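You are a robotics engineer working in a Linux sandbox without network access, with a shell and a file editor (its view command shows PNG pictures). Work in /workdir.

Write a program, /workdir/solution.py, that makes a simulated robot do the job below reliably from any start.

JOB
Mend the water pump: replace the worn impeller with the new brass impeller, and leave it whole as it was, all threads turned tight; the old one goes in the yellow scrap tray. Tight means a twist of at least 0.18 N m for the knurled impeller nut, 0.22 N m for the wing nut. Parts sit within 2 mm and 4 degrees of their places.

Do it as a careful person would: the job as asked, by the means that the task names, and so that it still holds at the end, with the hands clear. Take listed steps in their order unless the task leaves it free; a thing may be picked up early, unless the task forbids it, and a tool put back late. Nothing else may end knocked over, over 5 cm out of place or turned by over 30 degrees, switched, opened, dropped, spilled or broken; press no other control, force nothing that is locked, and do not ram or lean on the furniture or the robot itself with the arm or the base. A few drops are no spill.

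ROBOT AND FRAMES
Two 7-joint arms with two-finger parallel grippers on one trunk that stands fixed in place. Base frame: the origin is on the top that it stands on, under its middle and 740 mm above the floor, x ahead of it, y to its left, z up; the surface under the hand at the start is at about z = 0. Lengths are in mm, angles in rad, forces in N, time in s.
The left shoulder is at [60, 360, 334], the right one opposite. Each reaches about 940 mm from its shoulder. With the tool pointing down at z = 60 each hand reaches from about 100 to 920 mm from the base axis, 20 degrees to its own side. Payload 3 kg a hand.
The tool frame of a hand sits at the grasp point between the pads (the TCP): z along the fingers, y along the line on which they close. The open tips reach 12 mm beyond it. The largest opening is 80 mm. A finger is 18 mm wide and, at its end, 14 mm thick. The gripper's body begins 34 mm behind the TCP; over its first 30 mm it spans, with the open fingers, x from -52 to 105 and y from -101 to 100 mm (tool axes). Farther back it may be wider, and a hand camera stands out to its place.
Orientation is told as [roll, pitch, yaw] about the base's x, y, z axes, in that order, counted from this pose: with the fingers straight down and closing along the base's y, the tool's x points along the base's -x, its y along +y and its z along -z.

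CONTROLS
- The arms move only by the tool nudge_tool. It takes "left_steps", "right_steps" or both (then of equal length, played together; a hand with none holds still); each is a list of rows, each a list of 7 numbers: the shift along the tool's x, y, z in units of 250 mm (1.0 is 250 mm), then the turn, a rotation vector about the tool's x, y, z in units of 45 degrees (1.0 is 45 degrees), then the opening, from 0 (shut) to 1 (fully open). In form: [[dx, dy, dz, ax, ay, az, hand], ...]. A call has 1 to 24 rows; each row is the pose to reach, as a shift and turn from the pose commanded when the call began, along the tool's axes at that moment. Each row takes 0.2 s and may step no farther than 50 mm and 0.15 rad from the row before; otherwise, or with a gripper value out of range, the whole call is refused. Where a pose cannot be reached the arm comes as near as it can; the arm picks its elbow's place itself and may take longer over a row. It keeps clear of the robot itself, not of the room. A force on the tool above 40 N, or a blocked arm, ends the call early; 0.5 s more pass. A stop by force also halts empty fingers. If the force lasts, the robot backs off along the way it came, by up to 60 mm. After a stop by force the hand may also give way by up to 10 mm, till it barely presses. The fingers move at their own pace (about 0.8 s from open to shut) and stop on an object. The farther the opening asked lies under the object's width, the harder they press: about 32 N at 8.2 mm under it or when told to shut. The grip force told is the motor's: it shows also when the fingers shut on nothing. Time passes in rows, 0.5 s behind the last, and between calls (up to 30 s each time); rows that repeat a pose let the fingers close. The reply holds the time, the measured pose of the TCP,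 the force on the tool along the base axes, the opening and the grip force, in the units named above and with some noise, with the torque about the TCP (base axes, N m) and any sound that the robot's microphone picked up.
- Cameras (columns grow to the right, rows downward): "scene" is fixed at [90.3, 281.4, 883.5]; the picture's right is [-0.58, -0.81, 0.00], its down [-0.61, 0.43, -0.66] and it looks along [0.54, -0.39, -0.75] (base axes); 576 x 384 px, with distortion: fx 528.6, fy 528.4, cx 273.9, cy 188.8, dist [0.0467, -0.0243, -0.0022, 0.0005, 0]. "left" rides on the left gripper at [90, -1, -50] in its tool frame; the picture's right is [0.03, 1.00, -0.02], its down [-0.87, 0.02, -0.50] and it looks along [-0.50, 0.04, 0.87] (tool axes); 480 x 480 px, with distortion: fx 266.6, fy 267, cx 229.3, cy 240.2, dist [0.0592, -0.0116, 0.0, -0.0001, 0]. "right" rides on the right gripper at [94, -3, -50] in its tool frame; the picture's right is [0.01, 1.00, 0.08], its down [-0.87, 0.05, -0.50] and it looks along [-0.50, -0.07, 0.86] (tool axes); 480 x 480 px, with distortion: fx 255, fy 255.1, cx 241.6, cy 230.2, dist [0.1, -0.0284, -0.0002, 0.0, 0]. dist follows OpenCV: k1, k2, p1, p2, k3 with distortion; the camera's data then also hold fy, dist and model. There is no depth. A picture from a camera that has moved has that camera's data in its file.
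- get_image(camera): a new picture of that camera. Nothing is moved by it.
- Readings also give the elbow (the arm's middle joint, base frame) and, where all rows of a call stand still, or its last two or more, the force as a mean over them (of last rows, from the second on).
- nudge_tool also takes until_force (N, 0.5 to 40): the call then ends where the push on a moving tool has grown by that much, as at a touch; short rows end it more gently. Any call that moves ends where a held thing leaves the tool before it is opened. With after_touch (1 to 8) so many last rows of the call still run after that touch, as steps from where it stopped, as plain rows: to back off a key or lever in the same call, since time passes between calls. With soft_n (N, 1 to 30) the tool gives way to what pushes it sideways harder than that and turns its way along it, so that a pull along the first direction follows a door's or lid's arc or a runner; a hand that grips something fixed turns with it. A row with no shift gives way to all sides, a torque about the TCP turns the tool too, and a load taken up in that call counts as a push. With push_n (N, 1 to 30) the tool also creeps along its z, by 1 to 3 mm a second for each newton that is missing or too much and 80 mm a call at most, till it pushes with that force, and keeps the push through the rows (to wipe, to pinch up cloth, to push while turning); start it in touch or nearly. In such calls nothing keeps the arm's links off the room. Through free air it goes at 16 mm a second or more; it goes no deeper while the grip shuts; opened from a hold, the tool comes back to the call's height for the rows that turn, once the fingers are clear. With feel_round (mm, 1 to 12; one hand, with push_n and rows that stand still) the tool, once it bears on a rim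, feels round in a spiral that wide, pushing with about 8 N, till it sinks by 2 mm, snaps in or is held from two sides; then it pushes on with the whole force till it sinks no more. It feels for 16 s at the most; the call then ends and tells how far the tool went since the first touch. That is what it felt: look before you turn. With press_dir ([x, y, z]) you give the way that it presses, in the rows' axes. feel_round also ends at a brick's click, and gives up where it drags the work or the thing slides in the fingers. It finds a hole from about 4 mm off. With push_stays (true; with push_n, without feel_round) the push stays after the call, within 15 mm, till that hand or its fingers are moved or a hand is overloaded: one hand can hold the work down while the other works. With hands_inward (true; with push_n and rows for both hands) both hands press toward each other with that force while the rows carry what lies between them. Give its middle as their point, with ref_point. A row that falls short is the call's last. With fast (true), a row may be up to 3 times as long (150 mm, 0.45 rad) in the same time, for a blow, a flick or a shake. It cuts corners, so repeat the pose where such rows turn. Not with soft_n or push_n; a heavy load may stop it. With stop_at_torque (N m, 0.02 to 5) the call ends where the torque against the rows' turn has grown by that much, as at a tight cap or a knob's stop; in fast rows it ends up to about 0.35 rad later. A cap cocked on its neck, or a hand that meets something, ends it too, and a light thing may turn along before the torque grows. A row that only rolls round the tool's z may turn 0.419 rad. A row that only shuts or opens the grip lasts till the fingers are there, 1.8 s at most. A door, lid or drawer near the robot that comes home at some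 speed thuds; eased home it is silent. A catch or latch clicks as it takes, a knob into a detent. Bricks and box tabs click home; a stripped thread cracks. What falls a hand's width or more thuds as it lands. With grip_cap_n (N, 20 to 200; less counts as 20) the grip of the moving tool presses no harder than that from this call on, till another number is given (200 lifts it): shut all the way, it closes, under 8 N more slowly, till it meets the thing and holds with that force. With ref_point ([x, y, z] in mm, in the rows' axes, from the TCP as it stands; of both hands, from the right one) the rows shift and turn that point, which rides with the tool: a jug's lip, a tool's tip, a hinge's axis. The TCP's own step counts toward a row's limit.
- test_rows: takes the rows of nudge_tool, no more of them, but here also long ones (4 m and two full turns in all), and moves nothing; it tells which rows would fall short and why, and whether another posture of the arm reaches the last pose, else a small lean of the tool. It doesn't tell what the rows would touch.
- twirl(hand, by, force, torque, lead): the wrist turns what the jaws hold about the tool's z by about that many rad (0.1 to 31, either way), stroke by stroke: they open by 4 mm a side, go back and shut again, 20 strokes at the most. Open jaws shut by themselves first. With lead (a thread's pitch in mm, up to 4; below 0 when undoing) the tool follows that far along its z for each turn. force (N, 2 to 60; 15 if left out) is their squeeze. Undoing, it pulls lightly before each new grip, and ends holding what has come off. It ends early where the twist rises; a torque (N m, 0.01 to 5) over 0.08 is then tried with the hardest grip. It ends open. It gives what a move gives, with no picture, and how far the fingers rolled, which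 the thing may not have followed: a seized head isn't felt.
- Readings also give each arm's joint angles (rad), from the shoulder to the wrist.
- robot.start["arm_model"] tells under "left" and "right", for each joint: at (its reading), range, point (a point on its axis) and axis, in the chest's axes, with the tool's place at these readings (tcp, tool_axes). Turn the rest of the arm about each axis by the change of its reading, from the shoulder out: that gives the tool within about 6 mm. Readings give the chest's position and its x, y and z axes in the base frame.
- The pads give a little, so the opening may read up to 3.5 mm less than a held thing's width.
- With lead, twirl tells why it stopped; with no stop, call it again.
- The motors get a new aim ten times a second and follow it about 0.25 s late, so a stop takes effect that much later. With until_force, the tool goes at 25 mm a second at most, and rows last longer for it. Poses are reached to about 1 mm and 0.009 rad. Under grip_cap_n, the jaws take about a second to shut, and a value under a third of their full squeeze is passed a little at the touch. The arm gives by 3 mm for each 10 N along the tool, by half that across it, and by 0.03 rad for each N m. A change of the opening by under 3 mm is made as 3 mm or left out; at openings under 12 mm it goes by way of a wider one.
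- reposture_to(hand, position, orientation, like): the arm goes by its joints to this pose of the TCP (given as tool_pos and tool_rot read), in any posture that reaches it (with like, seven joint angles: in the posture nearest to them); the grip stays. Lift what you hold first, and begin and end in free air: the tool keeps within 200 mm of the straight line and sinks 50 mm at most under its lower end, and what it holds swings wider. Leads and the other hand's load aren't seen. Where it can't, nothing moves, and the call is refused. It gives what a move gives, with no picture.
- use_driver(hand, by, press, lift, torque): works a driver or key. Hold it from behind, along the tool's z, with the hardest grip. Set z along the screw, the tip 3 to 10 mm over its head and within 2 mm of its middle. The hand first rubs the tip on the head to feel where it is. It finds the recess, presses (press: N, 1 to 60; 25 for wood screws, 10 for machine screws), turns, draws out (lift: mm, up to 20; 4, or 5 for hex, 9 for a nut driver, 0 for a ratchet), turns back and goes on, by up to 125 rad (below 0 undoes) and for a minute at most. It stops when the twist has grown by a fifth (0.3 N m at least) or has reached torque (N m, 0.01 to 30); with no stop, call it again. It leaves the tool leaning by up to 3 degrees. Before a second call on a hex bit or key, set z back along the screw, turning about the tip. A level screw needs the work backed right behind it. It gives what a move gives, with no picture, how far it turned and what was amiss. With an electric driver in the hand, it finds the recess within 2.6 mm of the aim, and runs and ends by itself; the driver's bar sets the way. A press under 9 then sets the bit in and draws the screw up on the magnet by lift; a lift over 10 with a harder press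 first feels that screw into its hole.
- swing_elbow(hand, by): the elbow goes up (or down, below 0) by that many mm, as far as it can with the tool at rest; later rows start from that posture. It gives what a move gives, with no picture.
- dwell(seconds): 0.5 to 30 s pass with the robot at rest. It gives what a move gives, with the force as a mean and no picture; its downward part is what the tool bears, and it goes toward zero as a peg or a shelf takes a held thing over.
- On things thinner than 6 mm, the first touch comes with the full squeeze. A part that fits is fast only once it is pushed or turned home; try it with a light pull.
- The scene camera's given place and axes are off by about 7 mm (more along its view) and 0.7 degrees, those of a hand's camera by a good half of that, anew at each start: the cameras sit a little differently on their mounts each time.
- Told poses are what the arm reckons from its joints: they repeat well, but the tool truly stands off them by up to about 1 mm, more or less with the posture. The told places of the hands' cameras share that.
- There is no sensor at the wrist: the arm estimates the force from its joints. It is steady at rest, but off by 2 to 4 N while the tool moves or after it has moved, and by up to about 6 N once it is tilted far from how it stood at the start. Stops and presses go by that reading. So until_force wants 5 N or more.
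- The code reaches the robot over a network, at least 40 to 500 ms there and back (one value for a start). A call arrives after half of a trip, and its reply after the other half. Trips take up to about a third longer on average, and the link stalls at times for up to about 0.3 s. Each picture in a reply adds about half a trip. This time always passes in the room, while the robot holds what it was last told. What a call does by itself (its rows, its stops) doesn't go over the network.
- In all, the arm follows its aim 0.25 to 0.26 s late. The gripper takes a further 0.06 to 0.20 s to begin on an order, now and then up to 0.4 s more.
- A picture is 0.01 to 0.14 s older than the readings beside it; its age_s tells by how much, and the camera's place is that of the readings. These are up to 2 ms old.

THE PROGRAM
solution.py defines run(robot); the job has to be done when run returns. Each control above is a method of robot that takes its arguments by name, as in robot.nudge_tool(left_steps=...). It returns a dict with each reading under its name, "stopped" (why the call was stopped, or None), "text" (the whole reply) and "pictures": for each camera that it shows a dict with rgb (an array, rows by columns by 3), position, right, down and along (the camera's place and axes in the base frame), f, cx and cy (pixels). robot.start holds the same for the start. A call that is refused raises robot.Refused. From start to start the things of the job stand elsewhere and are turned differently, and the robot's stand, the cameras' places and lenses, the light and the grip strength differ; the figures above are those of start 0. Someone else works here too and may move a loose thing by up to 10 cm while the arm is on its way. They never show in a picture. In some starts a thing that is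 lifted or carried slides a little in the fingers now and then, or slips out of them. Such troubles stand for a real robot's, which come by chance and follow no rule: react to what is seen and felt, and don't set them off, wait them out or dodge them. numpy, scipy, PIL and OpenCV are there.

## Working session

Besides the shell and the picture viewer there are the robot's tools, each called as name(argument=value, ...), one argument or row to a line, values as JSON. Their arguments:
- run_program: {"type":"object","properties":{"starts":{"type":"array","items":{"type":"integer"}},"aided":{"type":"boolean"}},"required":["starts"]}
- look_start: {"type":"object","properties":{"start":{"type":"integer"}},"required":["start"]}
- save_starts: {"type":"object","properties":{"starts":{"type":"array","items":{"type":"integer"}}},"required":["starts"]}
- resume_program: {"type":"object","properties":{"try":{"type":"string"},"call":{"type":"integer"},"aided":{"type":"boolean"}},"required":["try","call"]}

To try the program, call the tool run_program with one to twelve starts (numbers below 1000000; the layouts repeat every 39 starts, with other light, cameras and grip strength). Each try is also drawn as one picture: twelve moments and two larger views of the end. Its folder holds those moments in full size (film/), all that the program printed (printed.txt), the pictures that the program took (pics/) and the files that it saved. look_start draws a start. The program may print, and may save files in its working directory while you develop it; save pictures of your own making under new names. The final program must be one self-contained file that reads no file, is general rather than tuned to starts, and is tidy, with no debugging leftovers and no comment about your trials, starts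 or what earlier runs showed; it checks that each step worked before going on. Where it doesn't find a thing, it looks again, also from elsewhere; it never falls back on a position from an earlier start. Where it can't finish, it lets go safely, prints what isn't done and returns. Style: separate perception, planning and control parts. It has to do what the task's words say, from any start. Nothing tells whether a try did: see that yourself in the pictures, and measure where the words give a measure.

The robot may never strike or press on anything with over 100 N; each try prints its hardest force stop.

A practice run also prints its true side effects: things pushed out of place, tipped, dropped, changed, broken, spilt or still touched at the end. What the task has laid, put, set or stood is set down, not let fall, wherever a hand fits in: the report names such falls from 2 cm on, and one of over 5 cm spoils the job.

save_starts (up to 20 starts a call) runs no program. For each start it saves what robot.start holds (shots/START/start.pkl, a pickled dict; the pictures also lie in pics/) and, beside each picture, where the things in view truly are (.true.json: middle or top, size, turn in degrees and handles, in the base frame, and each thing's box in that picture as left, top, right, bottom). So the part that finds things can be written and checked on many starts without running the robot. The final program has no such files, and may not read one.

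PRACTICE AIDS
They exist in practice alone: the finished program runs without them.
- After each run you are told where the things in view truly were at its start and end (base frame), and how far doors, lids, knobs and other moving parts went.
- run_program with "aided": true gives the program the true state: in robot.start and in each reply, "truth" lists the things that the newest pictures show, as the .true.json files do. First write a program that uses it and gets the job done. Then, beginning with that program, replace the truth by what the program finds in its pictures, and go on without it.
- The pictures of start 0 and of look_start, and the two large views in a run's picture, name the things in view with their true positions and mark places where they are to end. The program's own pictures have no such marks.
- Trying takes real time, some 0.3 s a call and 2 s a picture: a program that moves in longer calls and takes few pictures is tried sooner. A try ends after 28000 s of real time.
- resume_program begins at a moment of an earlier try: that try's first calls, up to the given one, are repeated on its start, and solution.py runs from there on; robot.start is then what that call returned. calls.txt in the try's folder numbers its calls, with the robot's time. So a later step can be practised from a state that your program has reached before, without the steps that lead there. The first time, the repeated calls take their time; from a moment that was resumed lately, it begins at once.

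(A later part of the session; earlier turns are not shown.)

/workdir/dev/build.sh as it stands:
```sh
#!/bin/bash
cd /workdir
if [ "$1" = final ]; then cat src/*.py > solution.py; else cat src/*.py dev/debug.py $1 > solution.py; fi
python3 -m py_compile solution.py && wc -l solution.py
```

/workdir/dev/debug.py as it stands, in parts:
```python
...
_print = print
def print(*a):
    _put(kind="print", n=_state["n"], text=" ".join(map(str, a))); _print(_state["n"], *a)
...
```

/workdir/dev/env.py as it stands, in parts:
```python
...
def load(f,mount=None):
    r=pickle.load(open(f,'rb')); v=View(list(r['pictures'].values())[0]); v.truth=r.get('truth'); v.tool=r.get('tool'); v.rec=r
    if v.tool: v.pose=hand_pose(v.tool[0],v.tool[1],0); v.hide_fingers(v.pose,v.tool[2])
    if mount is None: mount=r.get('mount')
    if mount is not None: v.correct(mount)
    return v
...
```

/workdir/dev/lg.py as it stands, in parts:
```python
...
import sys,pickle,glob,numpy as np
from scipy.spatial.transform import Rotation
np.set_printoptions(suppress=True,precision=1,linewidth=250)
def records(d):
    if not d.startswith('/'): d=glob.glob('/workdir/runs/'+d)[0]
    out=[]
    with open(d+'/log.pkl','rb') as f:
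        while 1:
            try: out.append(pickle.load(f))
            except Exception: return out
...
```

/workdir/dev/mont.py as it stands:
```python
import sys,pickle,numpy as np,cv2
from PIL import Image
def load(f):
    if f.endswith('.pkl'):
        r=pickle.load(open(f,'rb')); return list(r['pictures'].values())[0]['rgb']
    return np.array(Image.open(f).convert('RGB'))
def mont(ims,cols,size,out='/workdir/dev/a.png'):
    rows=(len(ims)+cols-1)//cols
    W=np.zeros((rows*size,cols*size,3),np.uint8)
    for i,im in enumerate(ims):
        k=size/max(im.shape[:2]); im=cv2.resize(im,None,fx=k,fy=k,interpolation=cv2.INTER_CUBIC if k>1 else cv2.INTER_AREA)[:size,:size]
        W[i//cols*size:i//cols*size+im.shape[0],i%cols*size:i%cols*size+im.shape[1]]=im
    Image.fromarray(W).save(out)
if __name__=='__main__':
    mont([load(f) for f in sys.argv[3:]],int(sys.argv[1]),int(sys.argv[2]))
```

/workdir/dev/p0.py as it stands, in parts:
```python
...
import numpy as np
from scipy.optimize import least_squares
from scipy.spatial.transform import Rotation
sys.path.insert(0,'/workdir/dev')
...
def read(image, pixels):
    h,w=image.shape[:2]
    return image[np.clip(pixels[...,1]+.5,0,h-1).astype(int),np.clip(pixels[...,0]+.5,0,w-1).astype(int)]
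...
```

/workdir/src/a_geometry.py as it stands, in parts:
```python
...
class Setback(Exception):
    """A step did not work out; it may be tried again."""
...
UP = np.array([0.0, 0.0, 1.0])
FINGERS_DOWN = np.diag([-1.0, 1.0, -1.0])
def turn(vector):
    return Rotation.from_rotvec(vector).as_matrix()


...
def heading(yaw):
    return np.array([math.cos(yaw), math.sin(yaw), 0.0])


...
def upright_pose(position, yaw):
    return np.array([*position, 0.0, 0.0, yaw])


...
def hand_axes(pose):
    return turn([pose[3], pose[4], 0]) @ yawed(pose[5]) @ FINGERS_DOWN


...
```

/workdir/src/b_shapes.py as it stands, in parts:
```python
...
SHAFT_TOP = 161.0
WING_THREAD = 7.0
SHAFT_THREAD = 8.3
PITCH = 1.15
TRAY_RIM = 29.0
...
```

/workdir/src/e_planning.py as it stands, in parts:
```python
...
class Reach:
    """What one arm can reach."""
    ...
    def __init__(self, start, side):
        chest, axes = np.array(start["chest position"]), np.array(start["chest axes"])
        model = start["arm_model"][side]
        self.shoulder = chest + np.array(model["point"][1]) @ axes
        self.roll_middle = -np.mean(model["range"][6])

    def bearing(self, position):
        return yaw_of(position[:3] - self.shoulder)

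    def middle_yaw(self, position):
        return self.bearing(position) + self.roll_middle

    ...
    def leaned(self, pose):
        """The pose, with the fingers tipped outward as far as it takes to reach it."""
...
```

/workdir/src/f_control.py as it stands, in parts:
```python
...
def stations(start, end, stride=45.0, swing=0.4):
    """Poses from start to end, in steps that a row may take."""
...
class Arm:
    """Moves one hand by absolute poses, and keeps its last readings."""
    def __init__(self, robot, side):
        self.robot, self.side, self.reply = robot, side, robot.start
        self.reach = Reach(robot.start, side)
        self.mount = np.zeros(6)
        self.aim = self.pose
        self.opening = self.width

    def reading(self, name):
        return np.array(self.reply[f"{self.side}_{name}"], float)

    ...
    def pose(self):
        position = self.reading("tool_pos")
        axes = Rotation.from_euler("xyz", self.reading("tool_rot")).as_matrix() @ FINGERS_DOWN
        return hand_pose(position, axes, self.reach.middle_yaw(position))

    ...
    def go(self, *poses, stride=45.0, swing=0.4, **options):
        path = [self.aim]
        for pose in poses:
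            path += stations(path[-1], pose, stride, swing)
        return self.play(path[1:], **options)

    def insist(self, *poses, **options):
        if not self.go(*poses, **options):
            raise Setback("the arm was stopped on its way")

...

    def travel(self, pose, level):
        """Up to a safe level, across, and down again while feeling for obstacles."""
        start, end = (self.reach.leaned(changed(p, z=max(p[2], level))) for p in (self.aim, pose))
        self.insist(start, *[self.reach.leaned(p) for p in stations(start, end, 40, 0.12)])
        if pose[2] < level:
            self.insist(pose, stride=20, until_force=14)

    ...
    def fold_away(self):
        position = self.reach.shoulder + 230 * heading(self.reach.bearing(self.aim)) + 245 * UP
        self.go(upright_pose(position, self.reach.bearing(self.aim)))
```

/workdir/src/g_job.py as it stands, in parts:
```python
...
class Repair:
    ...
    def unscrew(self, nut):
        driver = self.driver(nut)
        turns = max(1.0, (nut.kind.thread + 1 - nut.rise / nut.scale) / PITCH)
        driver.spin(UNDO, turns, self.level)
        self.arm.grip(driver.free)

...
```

```bash
cd /workdir; ls runs/016_start1 runs/016_start1/film; cat > dev/jt.py <<'E'
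import sys; sys.path.insert(0,'/workdir/dev')
from lg import *
np.set_printoptions(suppress=True,precision=2,linewidth=250)
R=records(sys.argv[1]); a,b=int(sys.argv[2]),int(sys.argv[3]); st=int(sys.argv[4]) if len(sys.argv)>4 else 1
last=None
for r in R:
    if r['kind']=='call' and r['name']!='get_image' and r['side'] and a<=r['n']<=b and r['n']%st==0:
        s=r['side']; p=r['rep']; q=np.array(p[s+'_joint angles'])
        if last is not None and abs(q-last).max()<0.12: continue
        last=q
        print(r['n'],r['stack'][-1][:8],np.round(p[s+'_tool_pos']),np.array(p[s+'_tool_rot']),q,np.round(p[s+'_elbow']))
E
python3 dev/jt.py 016_start0 0 20; echo; python3 dev/jt.py 016_start1 0 40;  python3 dev/jt.py 016_start1 100 125; python3 dev/jt.py 016_start1 195 230; python3 dev/jt.py 016_start1 295 325; echo;  python3 dev/jt.py 016_start8 0 35; python3 dev/jt.py 016_start8 76 90
python3 -c "
import pickle;s=pickle.load(open('shots/0/start.pkl','rb'));print(s['arm_model'])"
```

```text
runs/016_start1:
calls.txt
film
film.png
log.pkl
pics
printed.txt
solution.py

runs/016_start1/film:
00_0s.png
01_25s.png
02_70s.png
03_94s.png
04_119s.png
05_156s.png
06_224s.png
07_293s.png
08_365s.png
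09_451s.png
10_627s.png
11_723s.png
2 travel [702.  -2. 381.] [ 0.    0.   -0.51] [ 0.38  0.68  0.23  0.97 -0.14  1.51  0.06] [295. 245. 530.]
5 fold_awa [261. 247. 579.] [-0.    0.   -0.51] [ 0.29 -0.92  0.1   2.18  0.08  1.88 -0.14] [-135.  410.  591.]
6 travel [461.  81. 330.] [-0.    0.   -0.79] [ 0.06  0.21  0.83  1.88 -0.17  1.12  1.75] [ 177. -292.  631.]
8 travel [580.  -8. 331.] [-0.    0.45  0.09] [-0.01  0.69  0.81  1.25 -0.21  1.75  0.68] [ 305. -302.  542.]
10 travel [ 478. -114.  331.] [-0.   -0.    0.97] [-0.47 -0.33  0.94  2.28  0.3   1.08 -0.67] [  40. -275.  649.]
12 travel [541.  20. 331.] [-0.    0.45  1.85] [-0.03  0.55  1.04  1.59 -0.79  1.63 -0.72] [ 262. -294.  582.]
14 travel [667. -61. 331.] [0.   0.   2.73] [-0.41  0.78  1.24  1.48 -0.73  1.4  -1.87] [ 312. -384.  541.]

2 travel [ 702. -169.  380.] [0.   0.   0.29] [ 0.13  0.37  0.2   1.45 -0.07  1.33  0.04] [ 247. -320.  599.]
5 travel [485. -32. 330.] [ 0. -0. -1.] [ 0.36 -0.03  0.29  2.11  0.01  1.06  1.65] [ 116. -313.  652.]
7 travel [ 585. -143.  332.] [ 0.    0.45 -0.12] [0.16 0.33 0.19 1.6  0.14 1.63 0.45] [ 234. -316.  607.]
9 travel [ 462. -228.  330.] [0.   0.   0.76] [ 0.15 -0.38  0.16  2.47  0.07  1.05 -0.5 ] [  18. -353.  658.]
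11 travel [ 553. -109.  331.] [0.01 0.45 1.65] [ 0.28  0.15  0.34  1.87 -0.44  1.39 -0.89] [ 173. -299.  634.]
13 travel [ 659. -213.  330.] [ 0.   -0.    2.53] [-0.02  0.22  0.29  1.8  -0.07  1.14 -2.24] [ 206. -340.  626.]
15 travel [ 526. -147.  331.] [ 0.    0.45 -2.88] [ 0.1  -0.29  0.34  2.53  0.03  0.44 -2.98] [  43. -334.  659.]
17 travel [ 687. -176.  265.] [-0.   -0.   -3.02] [ 0.05  0.39  0.27  1.73 -0.12  1.04 -2.91] [ 253. -329.  596.]
19 travel [ 700. -164.  240.] [-0.    0.    1.82] [ 0.23  0.45  0.08  1.68 -0.04  1.   -1.49] [ 265. -305.  582.]
21 travel [ 718. -168.  265.] [-0.    0.    0.31] [ 0.39  0.48 -0.13  1.57  0.07  1.09 -0.07] [ 267. -286.  576.]
23 travel [ 707. -183.  240.] [ 0.    0.   -1.13] [ 0.55  0.48 -0.34  1.67  0.18  1.02  1.29] [ 257. -270.  578.]
25 travel [ 627. -176.  235.] [ 0.   0.  -0.2] [ 0.51  0.26 -0.2   2.    0.07  0.89  0.47] [ 206. -298.  619.]
27 travel [ 627. -177.  235.] [ 0.  -0.   2.4] [ 0.28  0.25  0.04  2.   -0.01  0.89 -2.08] [ 211. -314.  620.]
29 travel [ 627. -176.  236.] [ 0.   -0.    0.04] [ 0.48  0.25 -0.18  2.    0.06  0.89  0.24] [ 206. -300.  620.]
34 spin [ 628. -176.  182.] [ 0.01 -0.01  2.88] [ 0.1   0.34  0.22  2.03 -0.11  0.79 -2.49] [ 239. -324.  605.]
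35 spin [ 628. -177.  182.] [-0.01 -0.   -0.68] [ 0.56  0.35 -0.26  2.03  0.12  0.79  0.91] [ 225. -281.  604.]
36 spin [ 628. -177.  183.] [ 0.01 -0.01  2.88] [ 0.09  0.34  0.24  2.03 -0.11  0.79 -2.49] [ 240. -325.  605.]
37 spin [ 628. -177.  183.] [-0.    0.01 -0.67] [ 0.54  0.34 -0.24  2.03  0.12  0.79  0.91] [ 226. -283.  605.]
38 spin [ 628. -177.  184.] [ 0.01 -0.    2.88] [ 0.04  0.35  0.29  2.02 -0.15  0.8  -2.46] [ 241. -330.  604.]
39 spin [ 628. -176.  184.] [-0.01  0.   -0.67] [ 0.49  0.34 -0.19  2.03  0.08  0.79  0.93] [ 227. -288.  605.]
40 spin [ 628. -177.  184.] [ 0.01 -0.    2.87] [ 0.03  0.35  0.29  2.02 -0.14  0.8  -2.46] [ 241. -331.  604.]
100 travel [ 627. -177.  207.] [0.01 0.   0.36] [ 0.03  0.3   0.3   2.02 -0.11  0.83  0.02] [ 229. -331.  612.]
107 travel [ 564. -284.  236.] [-0.   -0.01 -0.26] [-0.04  0.01  0.2   2.32 -0.01  0.8   0.42] [ 146. -348.  649.]
108 travel [ 564. -283.   22.] [-0.   -0.01 -0.26] [ 0.    0.51  0.12  2.32 -0.2   0.31  0.56] [ 287. -350.  569.]
116 travel [ 781. -171.  235.] [-0.    0.   -0.26] [ 0.12  0.74  0.21  1.23 -0.15  1.19  0.59] [ 329. -312.  513.]
118 travel [ 780. -170.  235.] [0.01 0.   2.34] [-0.15  0.82  0.63  1.23 -0.48  1.24 -1.87] [ 341. -353.  500.]
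120 travel [ 781. -170.  236.] [0.   0.01 2.01] [-0.12  0.81  0.57  1.23 -0.43  1.23 -1.55] [ 339. -348.  503.]
125 spin [ 780. -170.  182.] [-0.    0.    2.81] [-0.18  0.9   0.66  1.27 -0.55  1.15 -2.3 ] [ 352. -363.  481.]
195 grip [ 780. -170.  180.] [-0.   0.   0.3] [ 0.    0.82  0.37  1.29 -0.3   1.09  0.1 ] [ 343. -330.  494.]
198 travel [ 314. -161.  236.] [-0.01  0.    0.51] [ 0.15 -0.65  0.57  2.88  0.43  0.89 -0.16] [ -83. -337.  627.]
199 travel [ 314. -162.   22.] [-0.01  0.    0.51] [ 0.22  0.31  0.2   2.8  -1.08  0.08  0.97] [ 227. -307.  610.]
204 lower [ 313. -164.    5.] [-0.    0.01  0.52] [ 0.3   0.39  0.09  2.75 -1.22  0.04  1.08] [ 244. -295.  595.]
206 release [ 314. -164.   25.] [-0.    0.01  0.52] [ 0.17  0.3   0.24  2.81 -1.03  0.08  0.91] [ 224. -312.  612.]
207 travel [ 704. -175.  236.] [ 0.   -0.   -0.24] [-0.29  0.56  0.68  1.67 -0.4   1.05  0.75] [ 288. -374.  567.]
209 travel [ 704. -175.  236.] [-0.01 -0.    2.37] [-0.58  0.8   1.1   1.64 -0.76  1.19 -1.67] [ 311. -435.  529.]
211 travel [ 704. -175.  236.] [ 0.   -0.01  0.04] [-0.32  0.57  0.72  1.67 -0.42  1.05  0.49] [ 289. -378.  566.]
219 travel [513. -74. 244.] [0.   0.   0.04] [-0.38  0.13  0.96  2.22 -0.14  0.86  0.62] [ 166. -330.  642.]
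220 travel [514. -73.  51.] [0.   0.   0.04] [-0.08  0.59  0.59  2.21 -0.67  0.52  0.98] [ 296. -334.  558.]
228 travel [ 704. -174.  235.] [-0.    0.   -0.24] [-0.31  0.58  0.71  1.66 -0.42  1.06  0.77] [ 291. -377.  565.]
230 travel [ 704. -174.  235.] [0.   0.   2.37] [-0.58  0.81  1.11  1.64 -0.77  1.2  -1.65] [ 313. -436.  526.]
295 grip [ 703. -174.  186.] [-0.01  0.   -2.96] [-0.63  1.    1.21  1.65 -0.99  1.22 -2.51] [ 333. -463.  481.]
297 travel [ 704. -174.  235.] [0.   0.   2.36] [-0.6   0.84  1.15  1.63 -0.81  1.22 -1.63] [ 315. -442.  520.]
299 travel [ 704. -174.  236.] [ 0.    0.   -0.24] [-0.34  0.59  0.74  1.67 -0.44  1.06  0.78] [ 291. -382.  564.]
301 travel [ 703. -174.  236.] [-0.   -0.    1.09] [-0.5   0.7   0.97  1.66 -0.63  1.13 -0.44] [ 303. -414.  546.]
309 travel [ 485. -310.  232.] [-0.01  0.02  1.44] [-1.89  0.47  2.01  2.56 -0.59  0.88 -0.88] [  96. -489.  632.]
315 travel [ 462. -322.  232.] [-0.01  0.04  1.49] [-2.08  0.49  2.16  2.63 -0.59  0.88 -0.95] [  68. -487.  635.]
321 travel [ 435. -340.  234.] [-0.01  0.04  1.53] [-2.27  0.54  2.3   2.72 -0.58  0.88 -1.04] [  33. -488.  633.]

2 travel [732. -10. 381.] [-0.   -0.02  0.48] [ 0.38  0.8   0.22  0.76 -0.16  1.57  0.05] [ 316. -238.  496.]
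5 fold_awa [ 264. -254.  578.] [ 0.   -0.01  0.48] [ 0.26 -0.93  0.1   2.18  0.08  1.88 -0.14] [-139. -404.  590.]
6 travel [644. 111. 330.] [ 0.   -0.   -2.02] [ 0.51  0.27 -0.12  1.72  0.04  1.15 -1.64] [206. 290. 617.]
8 travel [600. -32. 330.] [ 0.    0.45 -1.14] [ 0.79  0.75 -0.17  0.93 -0.1   1.86 -0.51] [264. 175. 509.]
10 travel [465.  28. 330.] [-0.01  0.   -0.25] [ 0.94 -0.07 -0.25  2.16 -0.02  1.05  0.44] [110. 326. 655.]
12 travel [613.  14. 331.] [0.   0.45 0.62] [ 0.73  0.49 -0.37  1.41  0.54  1.54  0.9 ] [242. 238. 576.]
14 travel [ 579. -132.  330.] [-0.01 -0.    1.5 ] [ 1.21  0.63 -0.65  1.29  0.37  1.34  2.08] [191. 153. 550.]
16 travel [569. -10. 331.] [-0.06  0.36  2.21] [ 1.86  1.38 -1.84  1.97  1.57  1.51  2.07] [ 48.  44. 417.]
20 travel [742.   5. 237.] [ 0.   -0.    1.04] [ 1.06  1.37 -1.54  0.96  1.39  1.66  1.13] [283. 129. 394.]
22 travel [752. -10. 262.] [ 0.    0.   -0.46] [ 0.91  1.34 -1.51  0.69  1.37  1.71 -0.25] [314. 166. 401.]
24 travel [734. -13. 237.] [-0.   -0.   -1.91] [ 1.08  1.35 -1.5   0.95  1.35  1.65 -1.78] [279. 127. 399.]
26 travel [667. -16. 232.] [ 0.   -0.01 -1.07] [ 1.39  1.36 -1.59  1.37  1.37  1.62 -1.06] [196.  71. 401.]
28 travel [666. -17. 232.] [ 0.   -0.    1.54] [ 1.38  1.42 -1.64  1.36  1.43  1.68  1.55] [199.  69. 388.]
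30 travel [667. -17. 232.] [-0.   0.  -1.2] [ 1.39  1.35 -1.58  1.36  1.36  1.62 -1.18] [198.  72. 403.]
31 travel [666. -17. 232.] [-0.    0.   -1.55] [ 1.38  1.34 -1.57  1.36  1.35  1.62 -1.53] [198.  73. 405.]
76 grip [588. 106.  10.] [-0.   -0.01 -0.52] [ 1.58  1.45 -1.25  1.93  1.58  1.22 -0.85] [135.  42. 346.]
78 travel [810.   9. 231.] [ 0.08 -0.14 -0.96] [ 0.82  1.37 -1.38  0.65  1.33  1.46 -0.77] [332. 186. 382.]
80 travel [810.   9. 231.] [-0.15  0.08  1.64] [ 0.84  1.36 -1.38  0.69  1.33  1.45  1.82] [329. 181. 383.]
82 travel [810.   8. 232.] [ 0.05 -0.16 -0.74] [ 0.83  1.37 -1.38  0.66  1.33  1.46 -0.56] [331. 185. 383.]
87 spin [810.   9. 180.] [-0.11  0.11  1.92] [ 0.86  1.51 -1.56  0.72  1.56  1.46  2.08] [328. 174. 353.]
{'left': {'at': [0.17418, 0.06754, 0.10507, 1.7017, -0.00698, 1.372, 0.28187], 'range': [[-2.86234, 2.86234], [-1.72788, 1.72788], [-2.86234, 2.86234], [0.10472, 3.03687], [-2.86234, 2.86234], [-0.57596, 3.12414], [-3.64774, 2.07694]], 'point': [[60.0, 360.0, 0.0], [60.0, 360.0, 0.0], [81.0, 356.3, 315.3], [160.1, 333.6, 309.8], [537.7, 225.4, 315.1], [537.7, 225.4, 315.1], [622.3, 201.0, 208.1]], 'axis': [[0.0, 0.0, -1.0], [0.1734, 0.9849, 0.0], [-0.0665, 0.0117, -0.9977], [0.2755, 0.9613, -0.0071], [-0.9421, 0.2714, 0.1968], [0.2768, 0.9609, -0.0002], [-0.0007, 0.0004, 1.0]], 'slides': [False, False, False, False, False, False, False], 'tcp': [622.4, 201.0, 108.1], 'tool_axes': [[-1.0, -0.0013, -0.0007], [-0.0013, 1.0, -0.0004], [0.0007, -0.0004, -1.0]]}, 'right': {'at': [0.17209, -0.06528, 0.10228, 2.04832, 0.0082, 1.15768, 0.27018], 'range': [[-2.86234, 2.86234], [-1.72788, 1.72788], [-2.86234, 2.86234], [0.10472, 3.03687], [-2.86234, 2.86234], [-0.57596, 3.12414], [-3.64774, 2.07694]], 'point': [[60.0, -360.0, 0.0], [60.0, -360.0,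 0.0], [39.7, -363.5, 315.4], [118.9, -341.2, 320.7], [489.6, -237.6, 242.3], [489.6, -237.6, 242.3], [574.4, -213.9, 135.3]], 'axis': [[0.0, 0.0, 1.0], [-0.1712, 0.9852, 0.0], [-0.0643, -0.0112, 0.9979], [-0.2706, 0.9627, -0.0067], [0.8826, 0.2453, -0.4011], [-0.2674, 0.9636, 0.0009], [0.0002, 0.001, -1.0]], 'slides': [False, False, False, False, False, False, False], 'tcp': [574.4, -213.8, 35.3], 'tool_axes': [[-1.0, -0.0005, -0.0002], [-0.0005, 1.0, 0.001], [0.0002, 0.001, -1.0]]}}
```

```bash
cd /workdir; python3 dev/mont.py 2 700 runs/016_start1/film/11_723s.png $(ls runs/016_start0/film/* | tail -1); python3 -c "
import sys; sys.path.insert(0,'dev')
from lg import *
R=records('016_start1')
print(R[0]['rep'].keys())
for t in R[0]['rep']['truth']: print(t['name'],t['centre'],t.get('size'),t['yaw'])
for r in R:
  if r['kind']=='call' and r['n'] in (309,): print(r['rep']['text'])
"
```

```text
dict_keys(['stopped', 'text', 'time_s', 'left_tool_pos', 'left_tool_rot', 'left_force', 'left_moment', 'left_width', 'left_finger_force', 'left_joint angles', 'left_elbow', 'right_tool_pos', 'right_tool_rot', 'right_force', 'right_moment', 'right_width', 'right_finger_force', 'right_joint angles', 'right_elbow', 'chest position', 'chest axes', 'truth', 'arm_model'])
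new brass impeller [357.0, -73.0, 5.0] [92.0, 92.0, 30.0] -156.0
pump inlet cover [704.0, -174.0, 171.0] [178.0, 129.0, 53.0] -178.0
knurled impeller nut [704.0, -174.0, 173.0] [27.0, 27.0, 21.0] 148.0
wing nut [780.0, -171.0, 167.0] [43.0, 18.0, 22.0] -65.0
wing nut [628.0, -177.0, 166.0] [43.0, 18.0, 22.0] -178.0Traceback (most recent call last):
  File "<string>", line 6, in <module>
    for t in R[0]['rep']['truth']: print(t['name'],t['centre'],t.get('size'),t['yaw'])
                                                   ~^^^^^^^^^^
KeyError: 'centre'
```

View /workdir/dev/a.png

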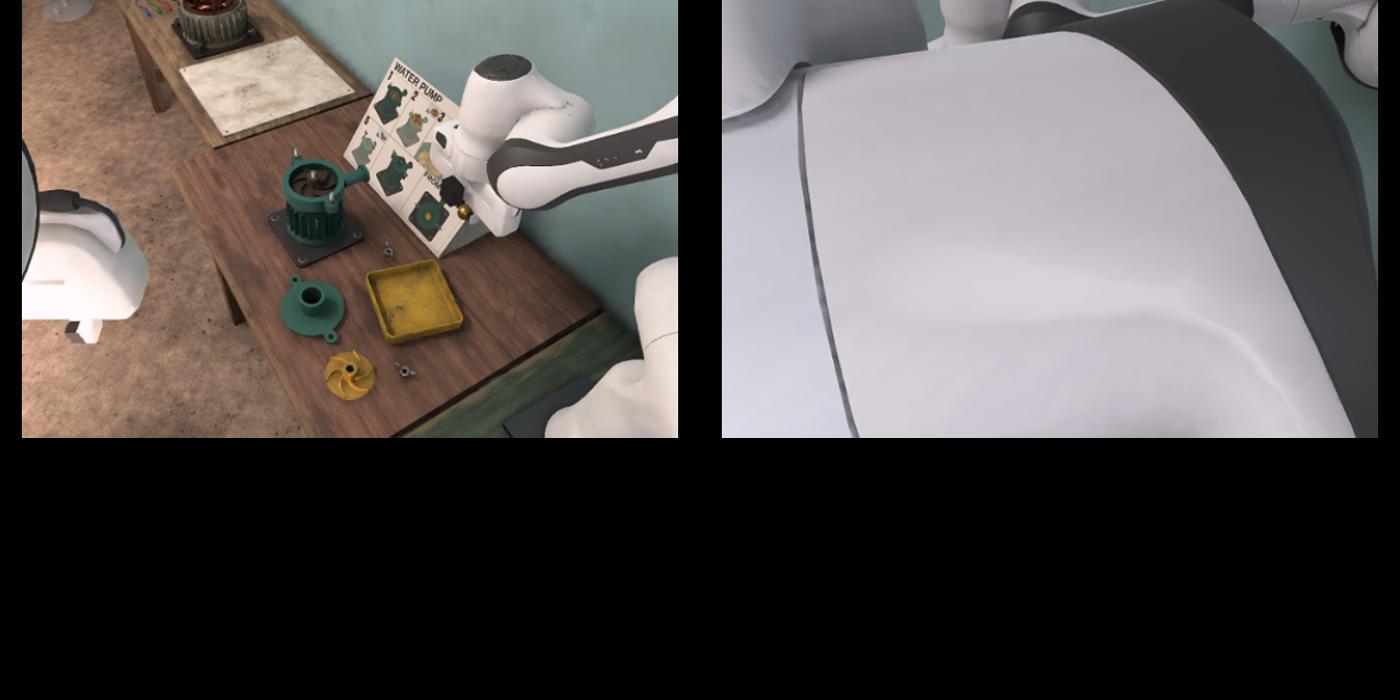

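```bash
cd /workdir; cat dev/summ.py; python3 dev/summ.py; python3 -c "
import json,glob
f=glob.glob('shots/0/**/*scene.true.json',recursive=True)[0]
for t in json.load(open(f)): print(t)" | cut -c1-400
```

```text
import json,glob,pickle,numpy as np
for s in range(40):
    th={}
    for c in ['scene','left','right']:
        for t in json.load(open(f'shots/{s}/pics/000_{c}.true.json'))['things']:
            th[t['name']]=t
    st=pickle.load(open(f'shots/{s}/start.pkl','rb'))
    c=th['pump inlet cover']; 
    f=lambda n: (str([int(v) for v in th[n]['centre'][:2]])+' y%d'%th[n]['yaw']+' t%d'%th[n]['tilt']) if n in th else '-'
    print(s,'P',f('pump inlet cover'),int(c['size'][0]),'I',f('new brass impeller'),'T',f('yellow scrap tray'),'L',f('leaflet'),[k for k in th if k not in('pump inlet cover','new brass impeller','yellow scrap tray','leaflet','pan','wing nut','knurled impeller nut')])
0 P [705, -5] y-170 t0 156 I [545, 60] y98 t0 T [431, -86] y-154 t0 L [700, -284] y-169 t0 []
1 P [704, -174] y-178 t0 178 I [357, -73] y-156 t0 T [432, -258] y167 t0 L [704, -451] y-176 t0 []
2 P [722, -37] y-172 t0 155 I [663, 116] y20 t0 T - L [856, -308] y-175 t0 []
3 P [719, -71] y-168 t0 163 I [769, 87] y-75 t0 T [434, -82] y149 t0 L [798, -276] y-174 t0 []
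4 P [685, -92] y-171 t0 174 I [359, -50] y-98 t0 T - L - []
5 P [757, 337] y-145 t0 174 I [562, 323] y83 t0 T [574, 99] y-127 t0 L - []
6 P [705, -71] y-173 t0 178 I [457, 12] y57 t0 T - L - []
7 P [714, 52] y-166 t0 175 I [473, 116] y-10 t0 T - L [816, -214] y-170 t0 []
8 P [739, -4] y-170 t0 170 I [471, 48] y-100 t0 T [552, -94] y-176 t0 L - []
9 P [706, -111] y-177 t0 171 I [453, -13] y-28 t0 T [383, -200] y-176 t0 L [779, -361] y-174 t0 []
10 P [712, 17] y-167 t0 157 I [507, 29] y72 t0 T - L - []
11 P [712, -21] y-167 t0 179 I [569, -4] y179 t0 T - L [761, -296] y-168 t0 []
12 P [615, -292] y172 t0 162 I [420, -165] y85 t0 T [320, -337] y-178 t0 L [569, -562] y175 t0 []
13 P [681, -153] y-178 t0 177 I [661, 7] y-18 t0 T [398, -169] y-165 t0 L [606, -432] y-179 t0 []
14 P [614, -257] y178 t0 176 I [513, -112] y175 t0 T - L [663, -516] y-180 t0 []
15 P [617, -107] y-179 t0 176 I [471, 21] y-13 t0 T - L [665, -373] y-173 t0 []
16 P [607, -156] y176 t0 172 I [449, -65] y99 t0 T - L [549, -431] y176 t0 []
17 P [763, 354] y-145 t0 161 I [520, 326] y-15 t0 T - L - []
18 P [646, -198] y178 t0 153 I [554, -81] y93 t0 T [367, -218] y173 t0 L [551, -475] y178 t0 []
19 P [644, -238] y176 t0 159 I [507, -145] y-12 t0 T - L - []
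20 P [617, -260] y179 t0 153 I [463, -134] y53 t0 T - L [527, -540] y177 t0 []
21 P [677, -209] y178 t0 166 I [648, -46] y137 t0 T - L [561, -420] y177 t0 []
22 P [720, -116] y-178 t0 156 I [569, -40] y95 t0 T [456, -325] y174 t0 L - []
23 P [768, 231] y-150 t0 159 I [577, 289] y83 t0 T - L - []
24 P [649, -245] y179 t0 167 I [512, -145] y16 t0 T - L [633, -514] y178 t0 []
25 P [738, -57] y-166 t0 172 I [632, 55] y-35 t0 T [447, -146] y-142 t0 L [785, -339] y-169 t0 []
26 P [732, -46] y-173 t0 178 I [489, 51] y-109 t0 T - L [734, -324] y-173 t0 []
27 P [754, 374] y-144 t0 157 I [565, 377] y121 t0 T - L - []
28 P [746, 279] y-148 t0 164 I [464, 222] y110 t0 T - L - []
29 P [648, -254] y176 t0 178 I [344, -108] y149 t0 T [363, -287] y-178 t0 L [676, -520] y172 t0 []
30 P [768, 289] y-149 t0 165 I [553, 308] y-23 t0 T [531, 109] y-157 t0 L - []
31 P [712, -7] y-168 t0 172 I [509, 81] y108 t0 T [449, -174] y164 t0 L [822, -190] y-161 t0 []
32 P [183, 42] y-97 t0 159 I [13, -146] y-71 t0 T [242, -232] y-83 t0 L [448, 88] y-96 t0 []
33 P [624, -244] y176 t0 160 I [555, -108] y144 t0 T [413, -267] y29 t0 L [544, -525] y175 t0 []
34 P [725, -21] y-171 t0 180 I [521, 56] y-33 t0 T - L [815, -252] y-173 t0 []
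35 P [643, -222] y-177 t0 166 I [341, -84] y-5 t0 T [432, -234] y-167 t0 L [615, -504] y-176 t0 []
36 P [662, -223] y177 t0 172 I [403, -75] y-6 t0 T [352, -297] y146 t0 L [670, -486] y178 t0 []
37 P [621, -195] y-178 t0 170 I [441, -98] y10 t0 T [377, -335] y-157 t0 L - []
38 P [643, -246] y175 t0 166 I [388, -126] y-49 t0 T [336, -287] y173 t0 L [698, -473] y162 t0 []
39 P [705, -5] y-170 t0 156 I [545, 60] y98 t0 T - L [700, -284] y-169 t0 []
time_s
things
```

```bash
cd /workdir; cat > dev/x1.py <<'E'

def run(robot):
    np.set_printoptions(suppress=True,precision=2,linewidth=250)
    def show(a,tag):
        r=a.reply; _print(tag,r['time_s'],a.pose,a.reading('joint angles'),a.reading('elbow').round(),[x[:160] for x in r['text'].split('\n') if x and not x.startswith(('left_','right_','chest','time_s'))])
    for side in ('right','left'):
        a=Arm(robot,side); sg=1 if side=='right' else -1
        def rp(pose):
            b=a.reach.bearing(pose)
            like=[sg*b,0.4,0,1.8,0,1.0,-sg*(pose[5]-b)]
            try: a.reply=robot.reposture_to(hand=side,position=pose[:3].tolist(),orientation=Rotation.from_matrix(hand_axes(pose)@FINGERS_DOWN).as_euler('xyz').tolist(),like=like)
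            except robot.Refused as e: _print('REF',e)
            a.aim=a.pose; show(a,'rp')
        P=lambda x,y,z,r: upright_pose((x,-sg*y,z),a.reach.middle_yaw(np.array([x,-sg*y,z]))+sg*r)
        rp(P(700,174,260,0)); rp(P(700,174,260,2.2)); rp(P(700,174,260,-2.2)); rp(P(330,100,260,0));rp(P(335,100,260,0)); rp(P(700,174,260,-1))
        a.go(P(700,174,260,2.2)); show(a,'go')
        a.go(P(450,0,260,2.2)); show(a,'go')
        for by in (200,200,-15,200):
            try: a.reply=robot.swing_elbow(hand=side,by=by)
            except robot.Refused as e: _print('REF',e)
            show(a,'swing')
        a.go(P(700,174,260,0)); show(a,'go')
        rp(a.aim)
        a.fold_away(); show(a,'fold')
E
dev/build.sh dev/x1.py
```

```text
1375 solution.py
```

run_program(
  starts=[1],
)

```text
start 1: the program ran to its end; ended at 82 s after 30 calls; force stops 0; side effects: none; picture: runs/017_start1/film.png
truly, at the start (base frame, mm): new brass impeller middle [357.0, -73.0, 5.0], turned -156.0 degrees; pump inlet cover middle [704.0, -174.0, 171.0], turned -178.0 degrees; knurled impeller nut middle [704.0, -174.0, 173.0], turned 148.0 degrees; wing nut middle [780.0, -171.0, 167.0], turned -65.0 degrees; wing nut middle [628.0, -177.0, 166.0], turned -178.0 degrees; pan top [432.0, -258.0, -6.0], turned 167.0 degrees; yellow scrap tray middle [432.0, -258.0, 6.0], turned 167.0 degrees; leaflet middle [704.0, -451.0, 114.0], turned -176.0 degrees
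truly, at the end (base frame, mm): new brass impeller middle [357.0, -73.0, 5.0], turned -156.0 degrees; pump inlet cover middle [704.0, -174.0, 171.0], turned -178.0 degrees; knurled impeller nut middle [704.0, -174.0, 173.0], turned 148.0 degrees; wing nut middle [780.0, -171.0, 167.0], turned -65.0 degrees; wing nut middle [628.0, -177.0, 166.0], turned -178.0 degrees; pan top [432.0, -258.0, -6.0], turned 167.0 degrees
6 [ 699.6  -174.1   260.1     0.     -0.      1.07] [ 0.27  0.42  0.01  1.68 -0.01  1.04 -0.78] [ 256. -304.  589.] []
fold 43.1 [ 282.3  -296.1   579.2    -0.      0.      0.29] [ 0.17 -0.91  0.05  2.18  0.04  1.88 -0.07] [-137. -391.  593.] ["right joints allow a turn about the tool's z of: [5.061, -5.585]"]
rp 44.9 [699.6 174.  259.5   0.    0.    0.5] [ 0.34  0.42 -0.07  1.67  0.03  1.05  0.77] [255. 297. 588.] []
rp 48.7 [700.  174.4 259.6   0.   -0.   -1.7] [ 0.26  0.42  0.03  1.67 -0.01  1.04 -1.41] [258. 305. 588.] []
rp 52.4 [699.9 174.4 259.7  -0.    0.    2.7] [-0.7   1.32  1.64  1.58 -1.31  1.64 -2.68] [346. 493. 419.] []
rp 57.6 [329.9  100.1  259.9    0.    -0.     0.02] [ 0.2  -0.51  0.58  2.71  0.35  0.9   0.52] [-41. 335. 644.] []
rp 58.6 [335.   100.4  259.6    0.    -0.     0.03] [ 0.19 -0.49  0.58  2.69  0.34  0.9   0.52] [-36. 333. 645.] []
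rp 61.2 [700.4  173.7  259.9    0.    -0.     1.51] [ 0.34  0.42 -0.07  1.67  0.03  1.04  1.77] [255. 297. 588.] []
go 63.7 [700.   174.2  259.8    0.    -0.    -1.71] [-0.04  0.45  0.38  1.67 -0.19  1.06 -1.31] [267. 338. 585.] ["left joints allow a turn about the tool's z of: [2.618, -3.491]"]
go 66.1 [447.8    2.   260.3   -0.    -0.    -2.17] [ 0.11  0.03  0.64  2.23 -0.02  0.88 -1.41] [130. 303. 648.] ["left joints allow a turn about the tool's z of: [2.269, -3.316]"]
swing 67.1 [448.5    2.3  260.3   -0.     0.    -2.17] [ 0.11  0.03  0.63  2.23 -0.02  0.88 -1.41] [131. 303. 648.] ['left hand out of reach, approached as far as the arm can: row 1']
swing 68.2 [448.5    2.3  260.3   -0.     0.    -2.17] [ 0.11  0.03  0.63  2.23 -0.02  0.88 -1.41] [131. 303. 648.] ['left hand out of reach, approached as far as the arm can: row 1']
swing 70.3 [448.9    1.8  260.1   -0.     0.    -2.17] [-0.7   0.28  1.48  2.22 -0.35  0.93 -1.17] [185. 357. 636.] []
swing 71.4 [448.6    1.8  260.    -0.     0.    -2.17] [-0.66  0.2   1.43  2.23 -0.25  0.9  -1.24] [169. 341. 641.] ['left hand out of reach, approached as far as the arm can: row 1']
go 76.3 [699.6 174.7 260.2   0.    0.    0.5] [-0.22  0.49  0.59  1.66 -0.31  1.08  0.96] [275. 360. 580.] ["left joints allow a turn about the tool's z of: [4.887, -1.222]"]
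rp 78.3 [699.9  173.8  260.1   -0.     0.     0.51] [ 0.34  0.43 -0.07  1.67  0.04  1.05  0.76] [255. 296. 588.] []
fold 81.6 [280.4  297.   577.7   -0.    -0.    -0.29] [ 0.43 -0.92 -0.07  2.19 -0.06  1.87  0.09] [-122.  450.  590.] ["left joints allow a turn about the tool's z of: [5.585, -5.061]"]
```

```bash
cd /workdir; head -16 runs/017_start1/printed.txt
```

```text
rp 2.3 [ 700.5  -173.6   259.6     0.      0.      1.07] [ 0.27  0.42  0.02  1.67 -0.01  1.04 -0.78] [ 258. -304.  588.] []
rp 6.2 [ 700.3  -174.    259.9    -0.      0.      3.27] [ 0.22  0.43  0.07  1.67 -0.04  1.05 -2.97] [ 259. -309.  588.] []
rp 13.0 [ 700.1  -174.1   259.8    -0.     -0.     -1.13] [ 0.32  0.42 -0.04  1.68  0.02  1.04  1.41] [ 256. -299.  588.] []
rp 16.5 [329.9  -99.9  259.8    0.    -0.     1.55] [ 1.31 -0.5  -0.56  2.71 -0.33  0.9  -0.53] [  79. -459.  645.] []
rp 17.4 [ 335.1  -100.2   259.8     0.     -0.      1.54] [ 1.31 -0.49 -0.56  2.7  -0.33  0.89 -0.53] [  80. -456.  646.] []
rp 20.0 [ 700.1  -173.7   259.8    -0.      0.      0.07] [ 0.35  0.43 -0.07  1.67  0.03  1.05  0.2 ] [ 255. -296.  588.] []
go 25.3 [ 700.5  -174.2   260.5     0.     -0.      3.27] [-0.07  0.45  0.41  1.67 -0.2   1.06 -2.87] [ 268. -341.  585.] ["right joints allow a turn about the tool's z of: [5.236, -0.873]"]
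go 27.7 [449.6   -0.   260.6    0.    -0.     3.73] [ 0.07  0.04  0.68  2.23 -0.03  0.88 -2.96] [ 133. -303.  647.] ["right joints allow a turn about the tool's z of: [4.887, -0.698]"]
swing 28.7 [450.1   -0.3  260.5    0.01  -0.     3.73] [ 0.07  0.04  0.68  2.23 -0.03  0.88 -2.96] [ 134. -303.  647.] ['right hand out of reach, approached as far as the arm can: row 1']
swing 29.8 [450.1   -0.4  260.5    0.    -0.     3.73] [ 0.07  0.04  0.68  2.23 -0.03  0.88 -2.96] [ 134. -303.  647.] ['right hand out of reach, approached as far as the arm can: row 1']
swing 31.8 [450.7    0.2  260.5    0.    -0.     3.73] [-0.67  0.26  1.45  2.21 -0.33  0.92 -2.75] [ 182. -352.  637.] []
swing 32.9 [450.3    0.5  260.3    0.01  -0.     3.73] [-0.63  0.19  1.4   2.22 -0.24  0.9  -2.81] [ 167. -337.  642.] ['right hand out of reach, approached as far as the arm can: row 1']
go 37.7 [ 700.3  -174.4   260.1     0.     -0.      1.07] [-0.21  0.49  0.58  1.67 -0.29  1.07 -0.61] [ 274. -359.  580.] ["right joints allow a turn about the tool's z of: [2.793, -3.316]"]
rp 39.6 [ 699.6  -174.1   260.1     0.     -0.      1.07] [ 0.27  0.42  0.01  1.68 -0.01  1.04 -0.78] [ 256. -304.  589.] []
fold 43.1 [ 282.3  -296.1   579.2    -0.      0.      0.29] [ 0.17 -0.91  0.05  2.18  0.04  1.88 -0.07] [-137. -391.  593.] ["right joints allow a turn about the tool's z of: [5.061, -5.585]"]
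rp 44.9 [699.6 174.  259.5   0.    0.    0.5] [ 0.34  0.42 -0.07  1.67  0.03  1.05  0.77] [255. 297. 588.] []
```

```bash
cd /workdir; python3 - <<'E'
import re
def sub(f,a,b,c=1):
    s=open(f).read(); assert a in s,(f,a); open(f,'w').write(s.replace(a,b,c))
sub('src/a_geometry.py','from scipy.spatial','from scipy.optimize import least_squares\nfrom scipy.spatial')
sub('src/e_planning.py','''        self.shoulder = chest + np.array(model["point"][1]) @ axes
        self.roll_middle = -np.mean(model["range"][6])
''','''        self.rest, self.hinges = np.array(model["at"]), model["axis"] @ axes
        self.pivots = chest + model["point"] @ axes
        self.tool = chest + model["tcp"] @ axes, (model["tool_axes"] @ axes).T
        self.shoulder = self.pivots[1]
        self.handedness = np.sign(self.hinges[0, 2])
        self.roll_middle = -self.handedness * np.mean(model["range"][6])

    def tool_at(self, joints):
        position, axes = self.tool
        turns = turn(self.hinges * (joints - self.rest)[:, None])
        for pivot, rotation in zip(self.pivots[::-1], turns[::-1]):
            position, axes = pivot + rotation @ (position - pivot), rotation @ axes
        return position, axes

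    def posture(self, pose):
        """Joint angles for a pose that have the elbow straight up, between shoulder and wrist."""
        def miss(joints):
            position, axes = self.tool_at(joints)
            return np.r_[(position - pose[:3]) / 200, (axes - hand_axes(pose)).ravel(), joints[2]]

        swing, roll = self.handedness * np.array([self.bearing(pose), self.bearing(pose) - pose[5]])
        return least_squares(miss, [swing, 0.3, 0, 1.8, 0, 1.0, roll], max_nfev=30).x
''')
sub('src/f_control.py','''        self.insist(start, *[self.reach.leaned(p) for p in stations(start, end, 40, 0.12)])
        if pose[2] < level:
''','''        if start[2] > self.aim[2] + 2:
            self.insist(start)
        if np.linalg.norm(end[:3] - start[:3]) > 15:
            self.swing_to(end)
        else:
            self.insist(end)
        if pose[2] < level:
''')
sub('src/f_control.py','''    def travel(self, pose, level):''','''    def swing_to(self, pose):
        """Move by the joints, so that the elbow stays up and away from the walls."""
        orientation = Rotation.from_matrix(hand_axes(pose) @ FINGERS_DOWN).as_euler("xyz")
        self.reply = self.robot.reposture_to(
            hand=self.side, position=pose[:3].tolist(), orientation=orientation.tolist(),
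            like=self.reach.posture(pose).tolist())
        self.aim = self.pose if self.reply["stopped"] else pose
        if self.reply["stopped"]:
            raise Setback("the arm was stopped on its way")

    def travel(self, pose, level):''')
sub('src/f_control.py','''        position = self.reach.shoulder + 230 * heading(self.reach.bearing(self.aim)) + 245 * UP
        self.go(upright_pose(position, self.reach.bearing(self.aim)))
''','''        position = self.reach.shoulder + 260 * heading(self.first_bearing) + 245 * UP
        self.swing_to(upright_pose(position, self.first_bearing))
''')
sub('src/f_control.py','''        self.opening = self.width
''','''        self.opening = self.width
        self.first_bearing = self.reach.bearing(self.aim)
''')
sub('src/b_shapes.py','WING_THREAD = 7.0\nSHAFT_THREAD = 8.3\nPITCH = 1.15','WING_THREAD = 8.5\nSHAFT_THREAD = 9.0\nPITCH = 1.17')
sub('src/g_job.py','nut.kind.thread + 1 -','nut.kind.thread + 1.2 -')
E
cat > dev/t_ik.py <<'E'
from env import *
from lg import records
R=records('016_start8'); st=R[0]['rep']
for side in ('left','right'):
    r=Reach(st,side); print(side,r.handedness,r.roll_middle)
    for c in R[5:60:12]:
        if c['kind']=='call' and c['name']!='get_image':
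            p,a=r.tool_at(np.array(c['rep'][side+'_joint angles'])); print(p-c['rep'][side+'_tool_pos'],Rotation.from_matrix(a@FINGERS_DOWN).as_euler('xyz')-c['rep'][side+'_tool_rot'])
    sg=r.handedness
    for A,B in (((780,174,235,0),(330,160,235,2)),((810,0,235,-2.3),(450,300,235,2.3)),((700,174,235,0),(500,-50,235,0)),((630,174,235,0),(780,174,235,0)),((810,0,235,-2.3),(670,0,235,2.3))):
        P=[r.leaned(upright_pose((x,-sg*y,z),r.middle_yaw(np.array([x,-sg*y,z]))+k)) for x,y,z,k in (A,B)]
        t=time.time(); q=[r.posture(p) for p in P]; t=time.time()-t
        print(q[0],q[1],np.array([r.tool_at(q[0]+(q[1]-q[0])*u)[0][2] for u in np.linspace(0,1,5)]),round(t,3))
for s in range(39):
    st=pickle.load(open(f'/workdir/shots/{s}/start.pkl','rb'))
    r=Reach(st,'right');l=Reach(st,'left')
    if s in(0,5,7,12,17,23,27,32): print(s,st['right_tool_pos'],st['right_tool_rot'],st['left_tool_pos'],st['left_tool_rot'], Rotation.from_matrix(r.tool[1]@FINGERS_DOWN).as_euler('xyz'))
E
cd dev; python3 t_ik.py
```

```text
left -1.0 -0.7854000000000001
[-0.  -0.4  0.4] [ 0.  0. -0.]
[ 0.  -0.3  0.3] [0. 0. 0.]
[-0.2 -0.1 -0.2] [-0.  0. -0.]
[ 0.3  0.7 -0.   1.3 -0.   1.2 -0.8] [ 0.6 -0.5 -0.   2.9 -0.   0.8  1.2] [235.  274.1 289.7 277.2 235. ] 0.011
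[ 0.4  1.  -0.   0.8 -0.   1.2 -3.1] [ 0.2 -0.3 -0.   2.7 -0.   0.8  1.5] [235.  271.3 287.9 277.2 235. ] 0.007
[ 0.3  0.4 -0.   1.7 -0.   1.  -0.8] [ 0.8  0.3 -0.   2.  -0.   0.9 -0.8] [235.  235.7 236.  235.7 235. ] 0.004
[ 0.3  0.3 -0.   2.  -0.   0.9 -0.8] [ 0.3  0.7 -0.   1.3 -0.   1.2 -0.8] [235.  239.  240.2 238.8 235. ] 0.005
[ 0.4  1.  -0.   0.8 -0.   1.2 -3.1] [ 0.5  0.6 -0.   1.5 -0.   1.1  1.5] [235.  236.8 237.5 237.  235. ] 0.006
right 1.0 0.7854000000000001
[0.1 0.2 0.3] [-0. -0.  0.]
[-0.1  0.2  0.2] [-0. -0.  0.]
[-0.1  0.1  0.2] [-0. -0.  0.]
[ 0.3  0.7  0.   1.3 -0.   1.2 -0.8] [ 0.6 -0.5  0.   2.9  0.   0.8 -2.8] [235.  274.1 289.6 277.1 235. ] 0.006
[ 0.4  1.  -0.   0.8 -0.   1.2  1.5] [ 0.2 -0.3 -0.   2.7 -0.   0.8 -3.1] [235.  271.3 287.9 277.2 235. ] 0.007
[ 0.3  0.4  0.   1.7 -0.   1.  -0.8] [ 0.7  0.3 -0.   2.  -0.   0.9 -0.8] [235.  235.7 236.  235.7 235. ] 0.004
[ 0.3  0.3  0.   2.  -0.   0.9 -0.8] [ 0.3  0.7  0.   1.3 -0.   1.2 -0.8] [235.  239.  240.2 238.8 235. ] 0.004
[ 0.4  1.  -0.   0.8 -0.   1.2  1.5] [ 0.5  0.6 -0.   1.5 -0.   1.1 -3.1] [235.  236.8 237.5 237.  235. ] 0.006
0 [574.3, -213.6, 369.2] [0.002, 0.0, 0.0] [622.4, 201.0, 442.1] [0.0, 0.0, 0.002] [ 0. -0.  0.]
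5 [554.1, 3.6, 425.1] [0.0, 0.0, 0.0] [410.2, 417.5, 410.8] [0.0, 0.0, 0.0] [-0. -0. -0.]
7 [603.9, -226.6, 436.4] [0.0, 0.0, 0.0] [482.4, 236.6, 460.0] [0.0, 0.0, 0.0] [-0.  0.  0.]
12 [454.1, -470.9, 362.5] [-0.002, -0.002, 0.0] [517.5, -43.7, 414.9] [0.0, 0.0, 0.0] [-0. -0. -0.]
17 [520.1, 34.5, 459.9] [0.0, 0.0, 0.0] [443.0, 489.3, 425.6] [0.0, 0.0, 0.0] [ 0. -0. -0.]
23 [407.5, -51.2, 458.0] [0.0, 0.0, 0.0] [494.4, 417.9, 387.3] [0.0, 0.0, -0.002] [ 0. -0. -0.]
27 [483.3, 41.2, 413.7] [0.0, 0.0, 0.0] [404.1, 571.0, 458.4] [0.0, 0.0, -0.002] [-0.  0. -0.]
32 [375.3, -307.3, 409.2] [-0.005, -0.002, 0.002] [512.5, 104.6, 436.6] [0.0, 0.0, 0.0] [-0. -0.  0.]
```

```bash
cd /workdir; dev/build.sh
```

```text
1388 solution.py
```

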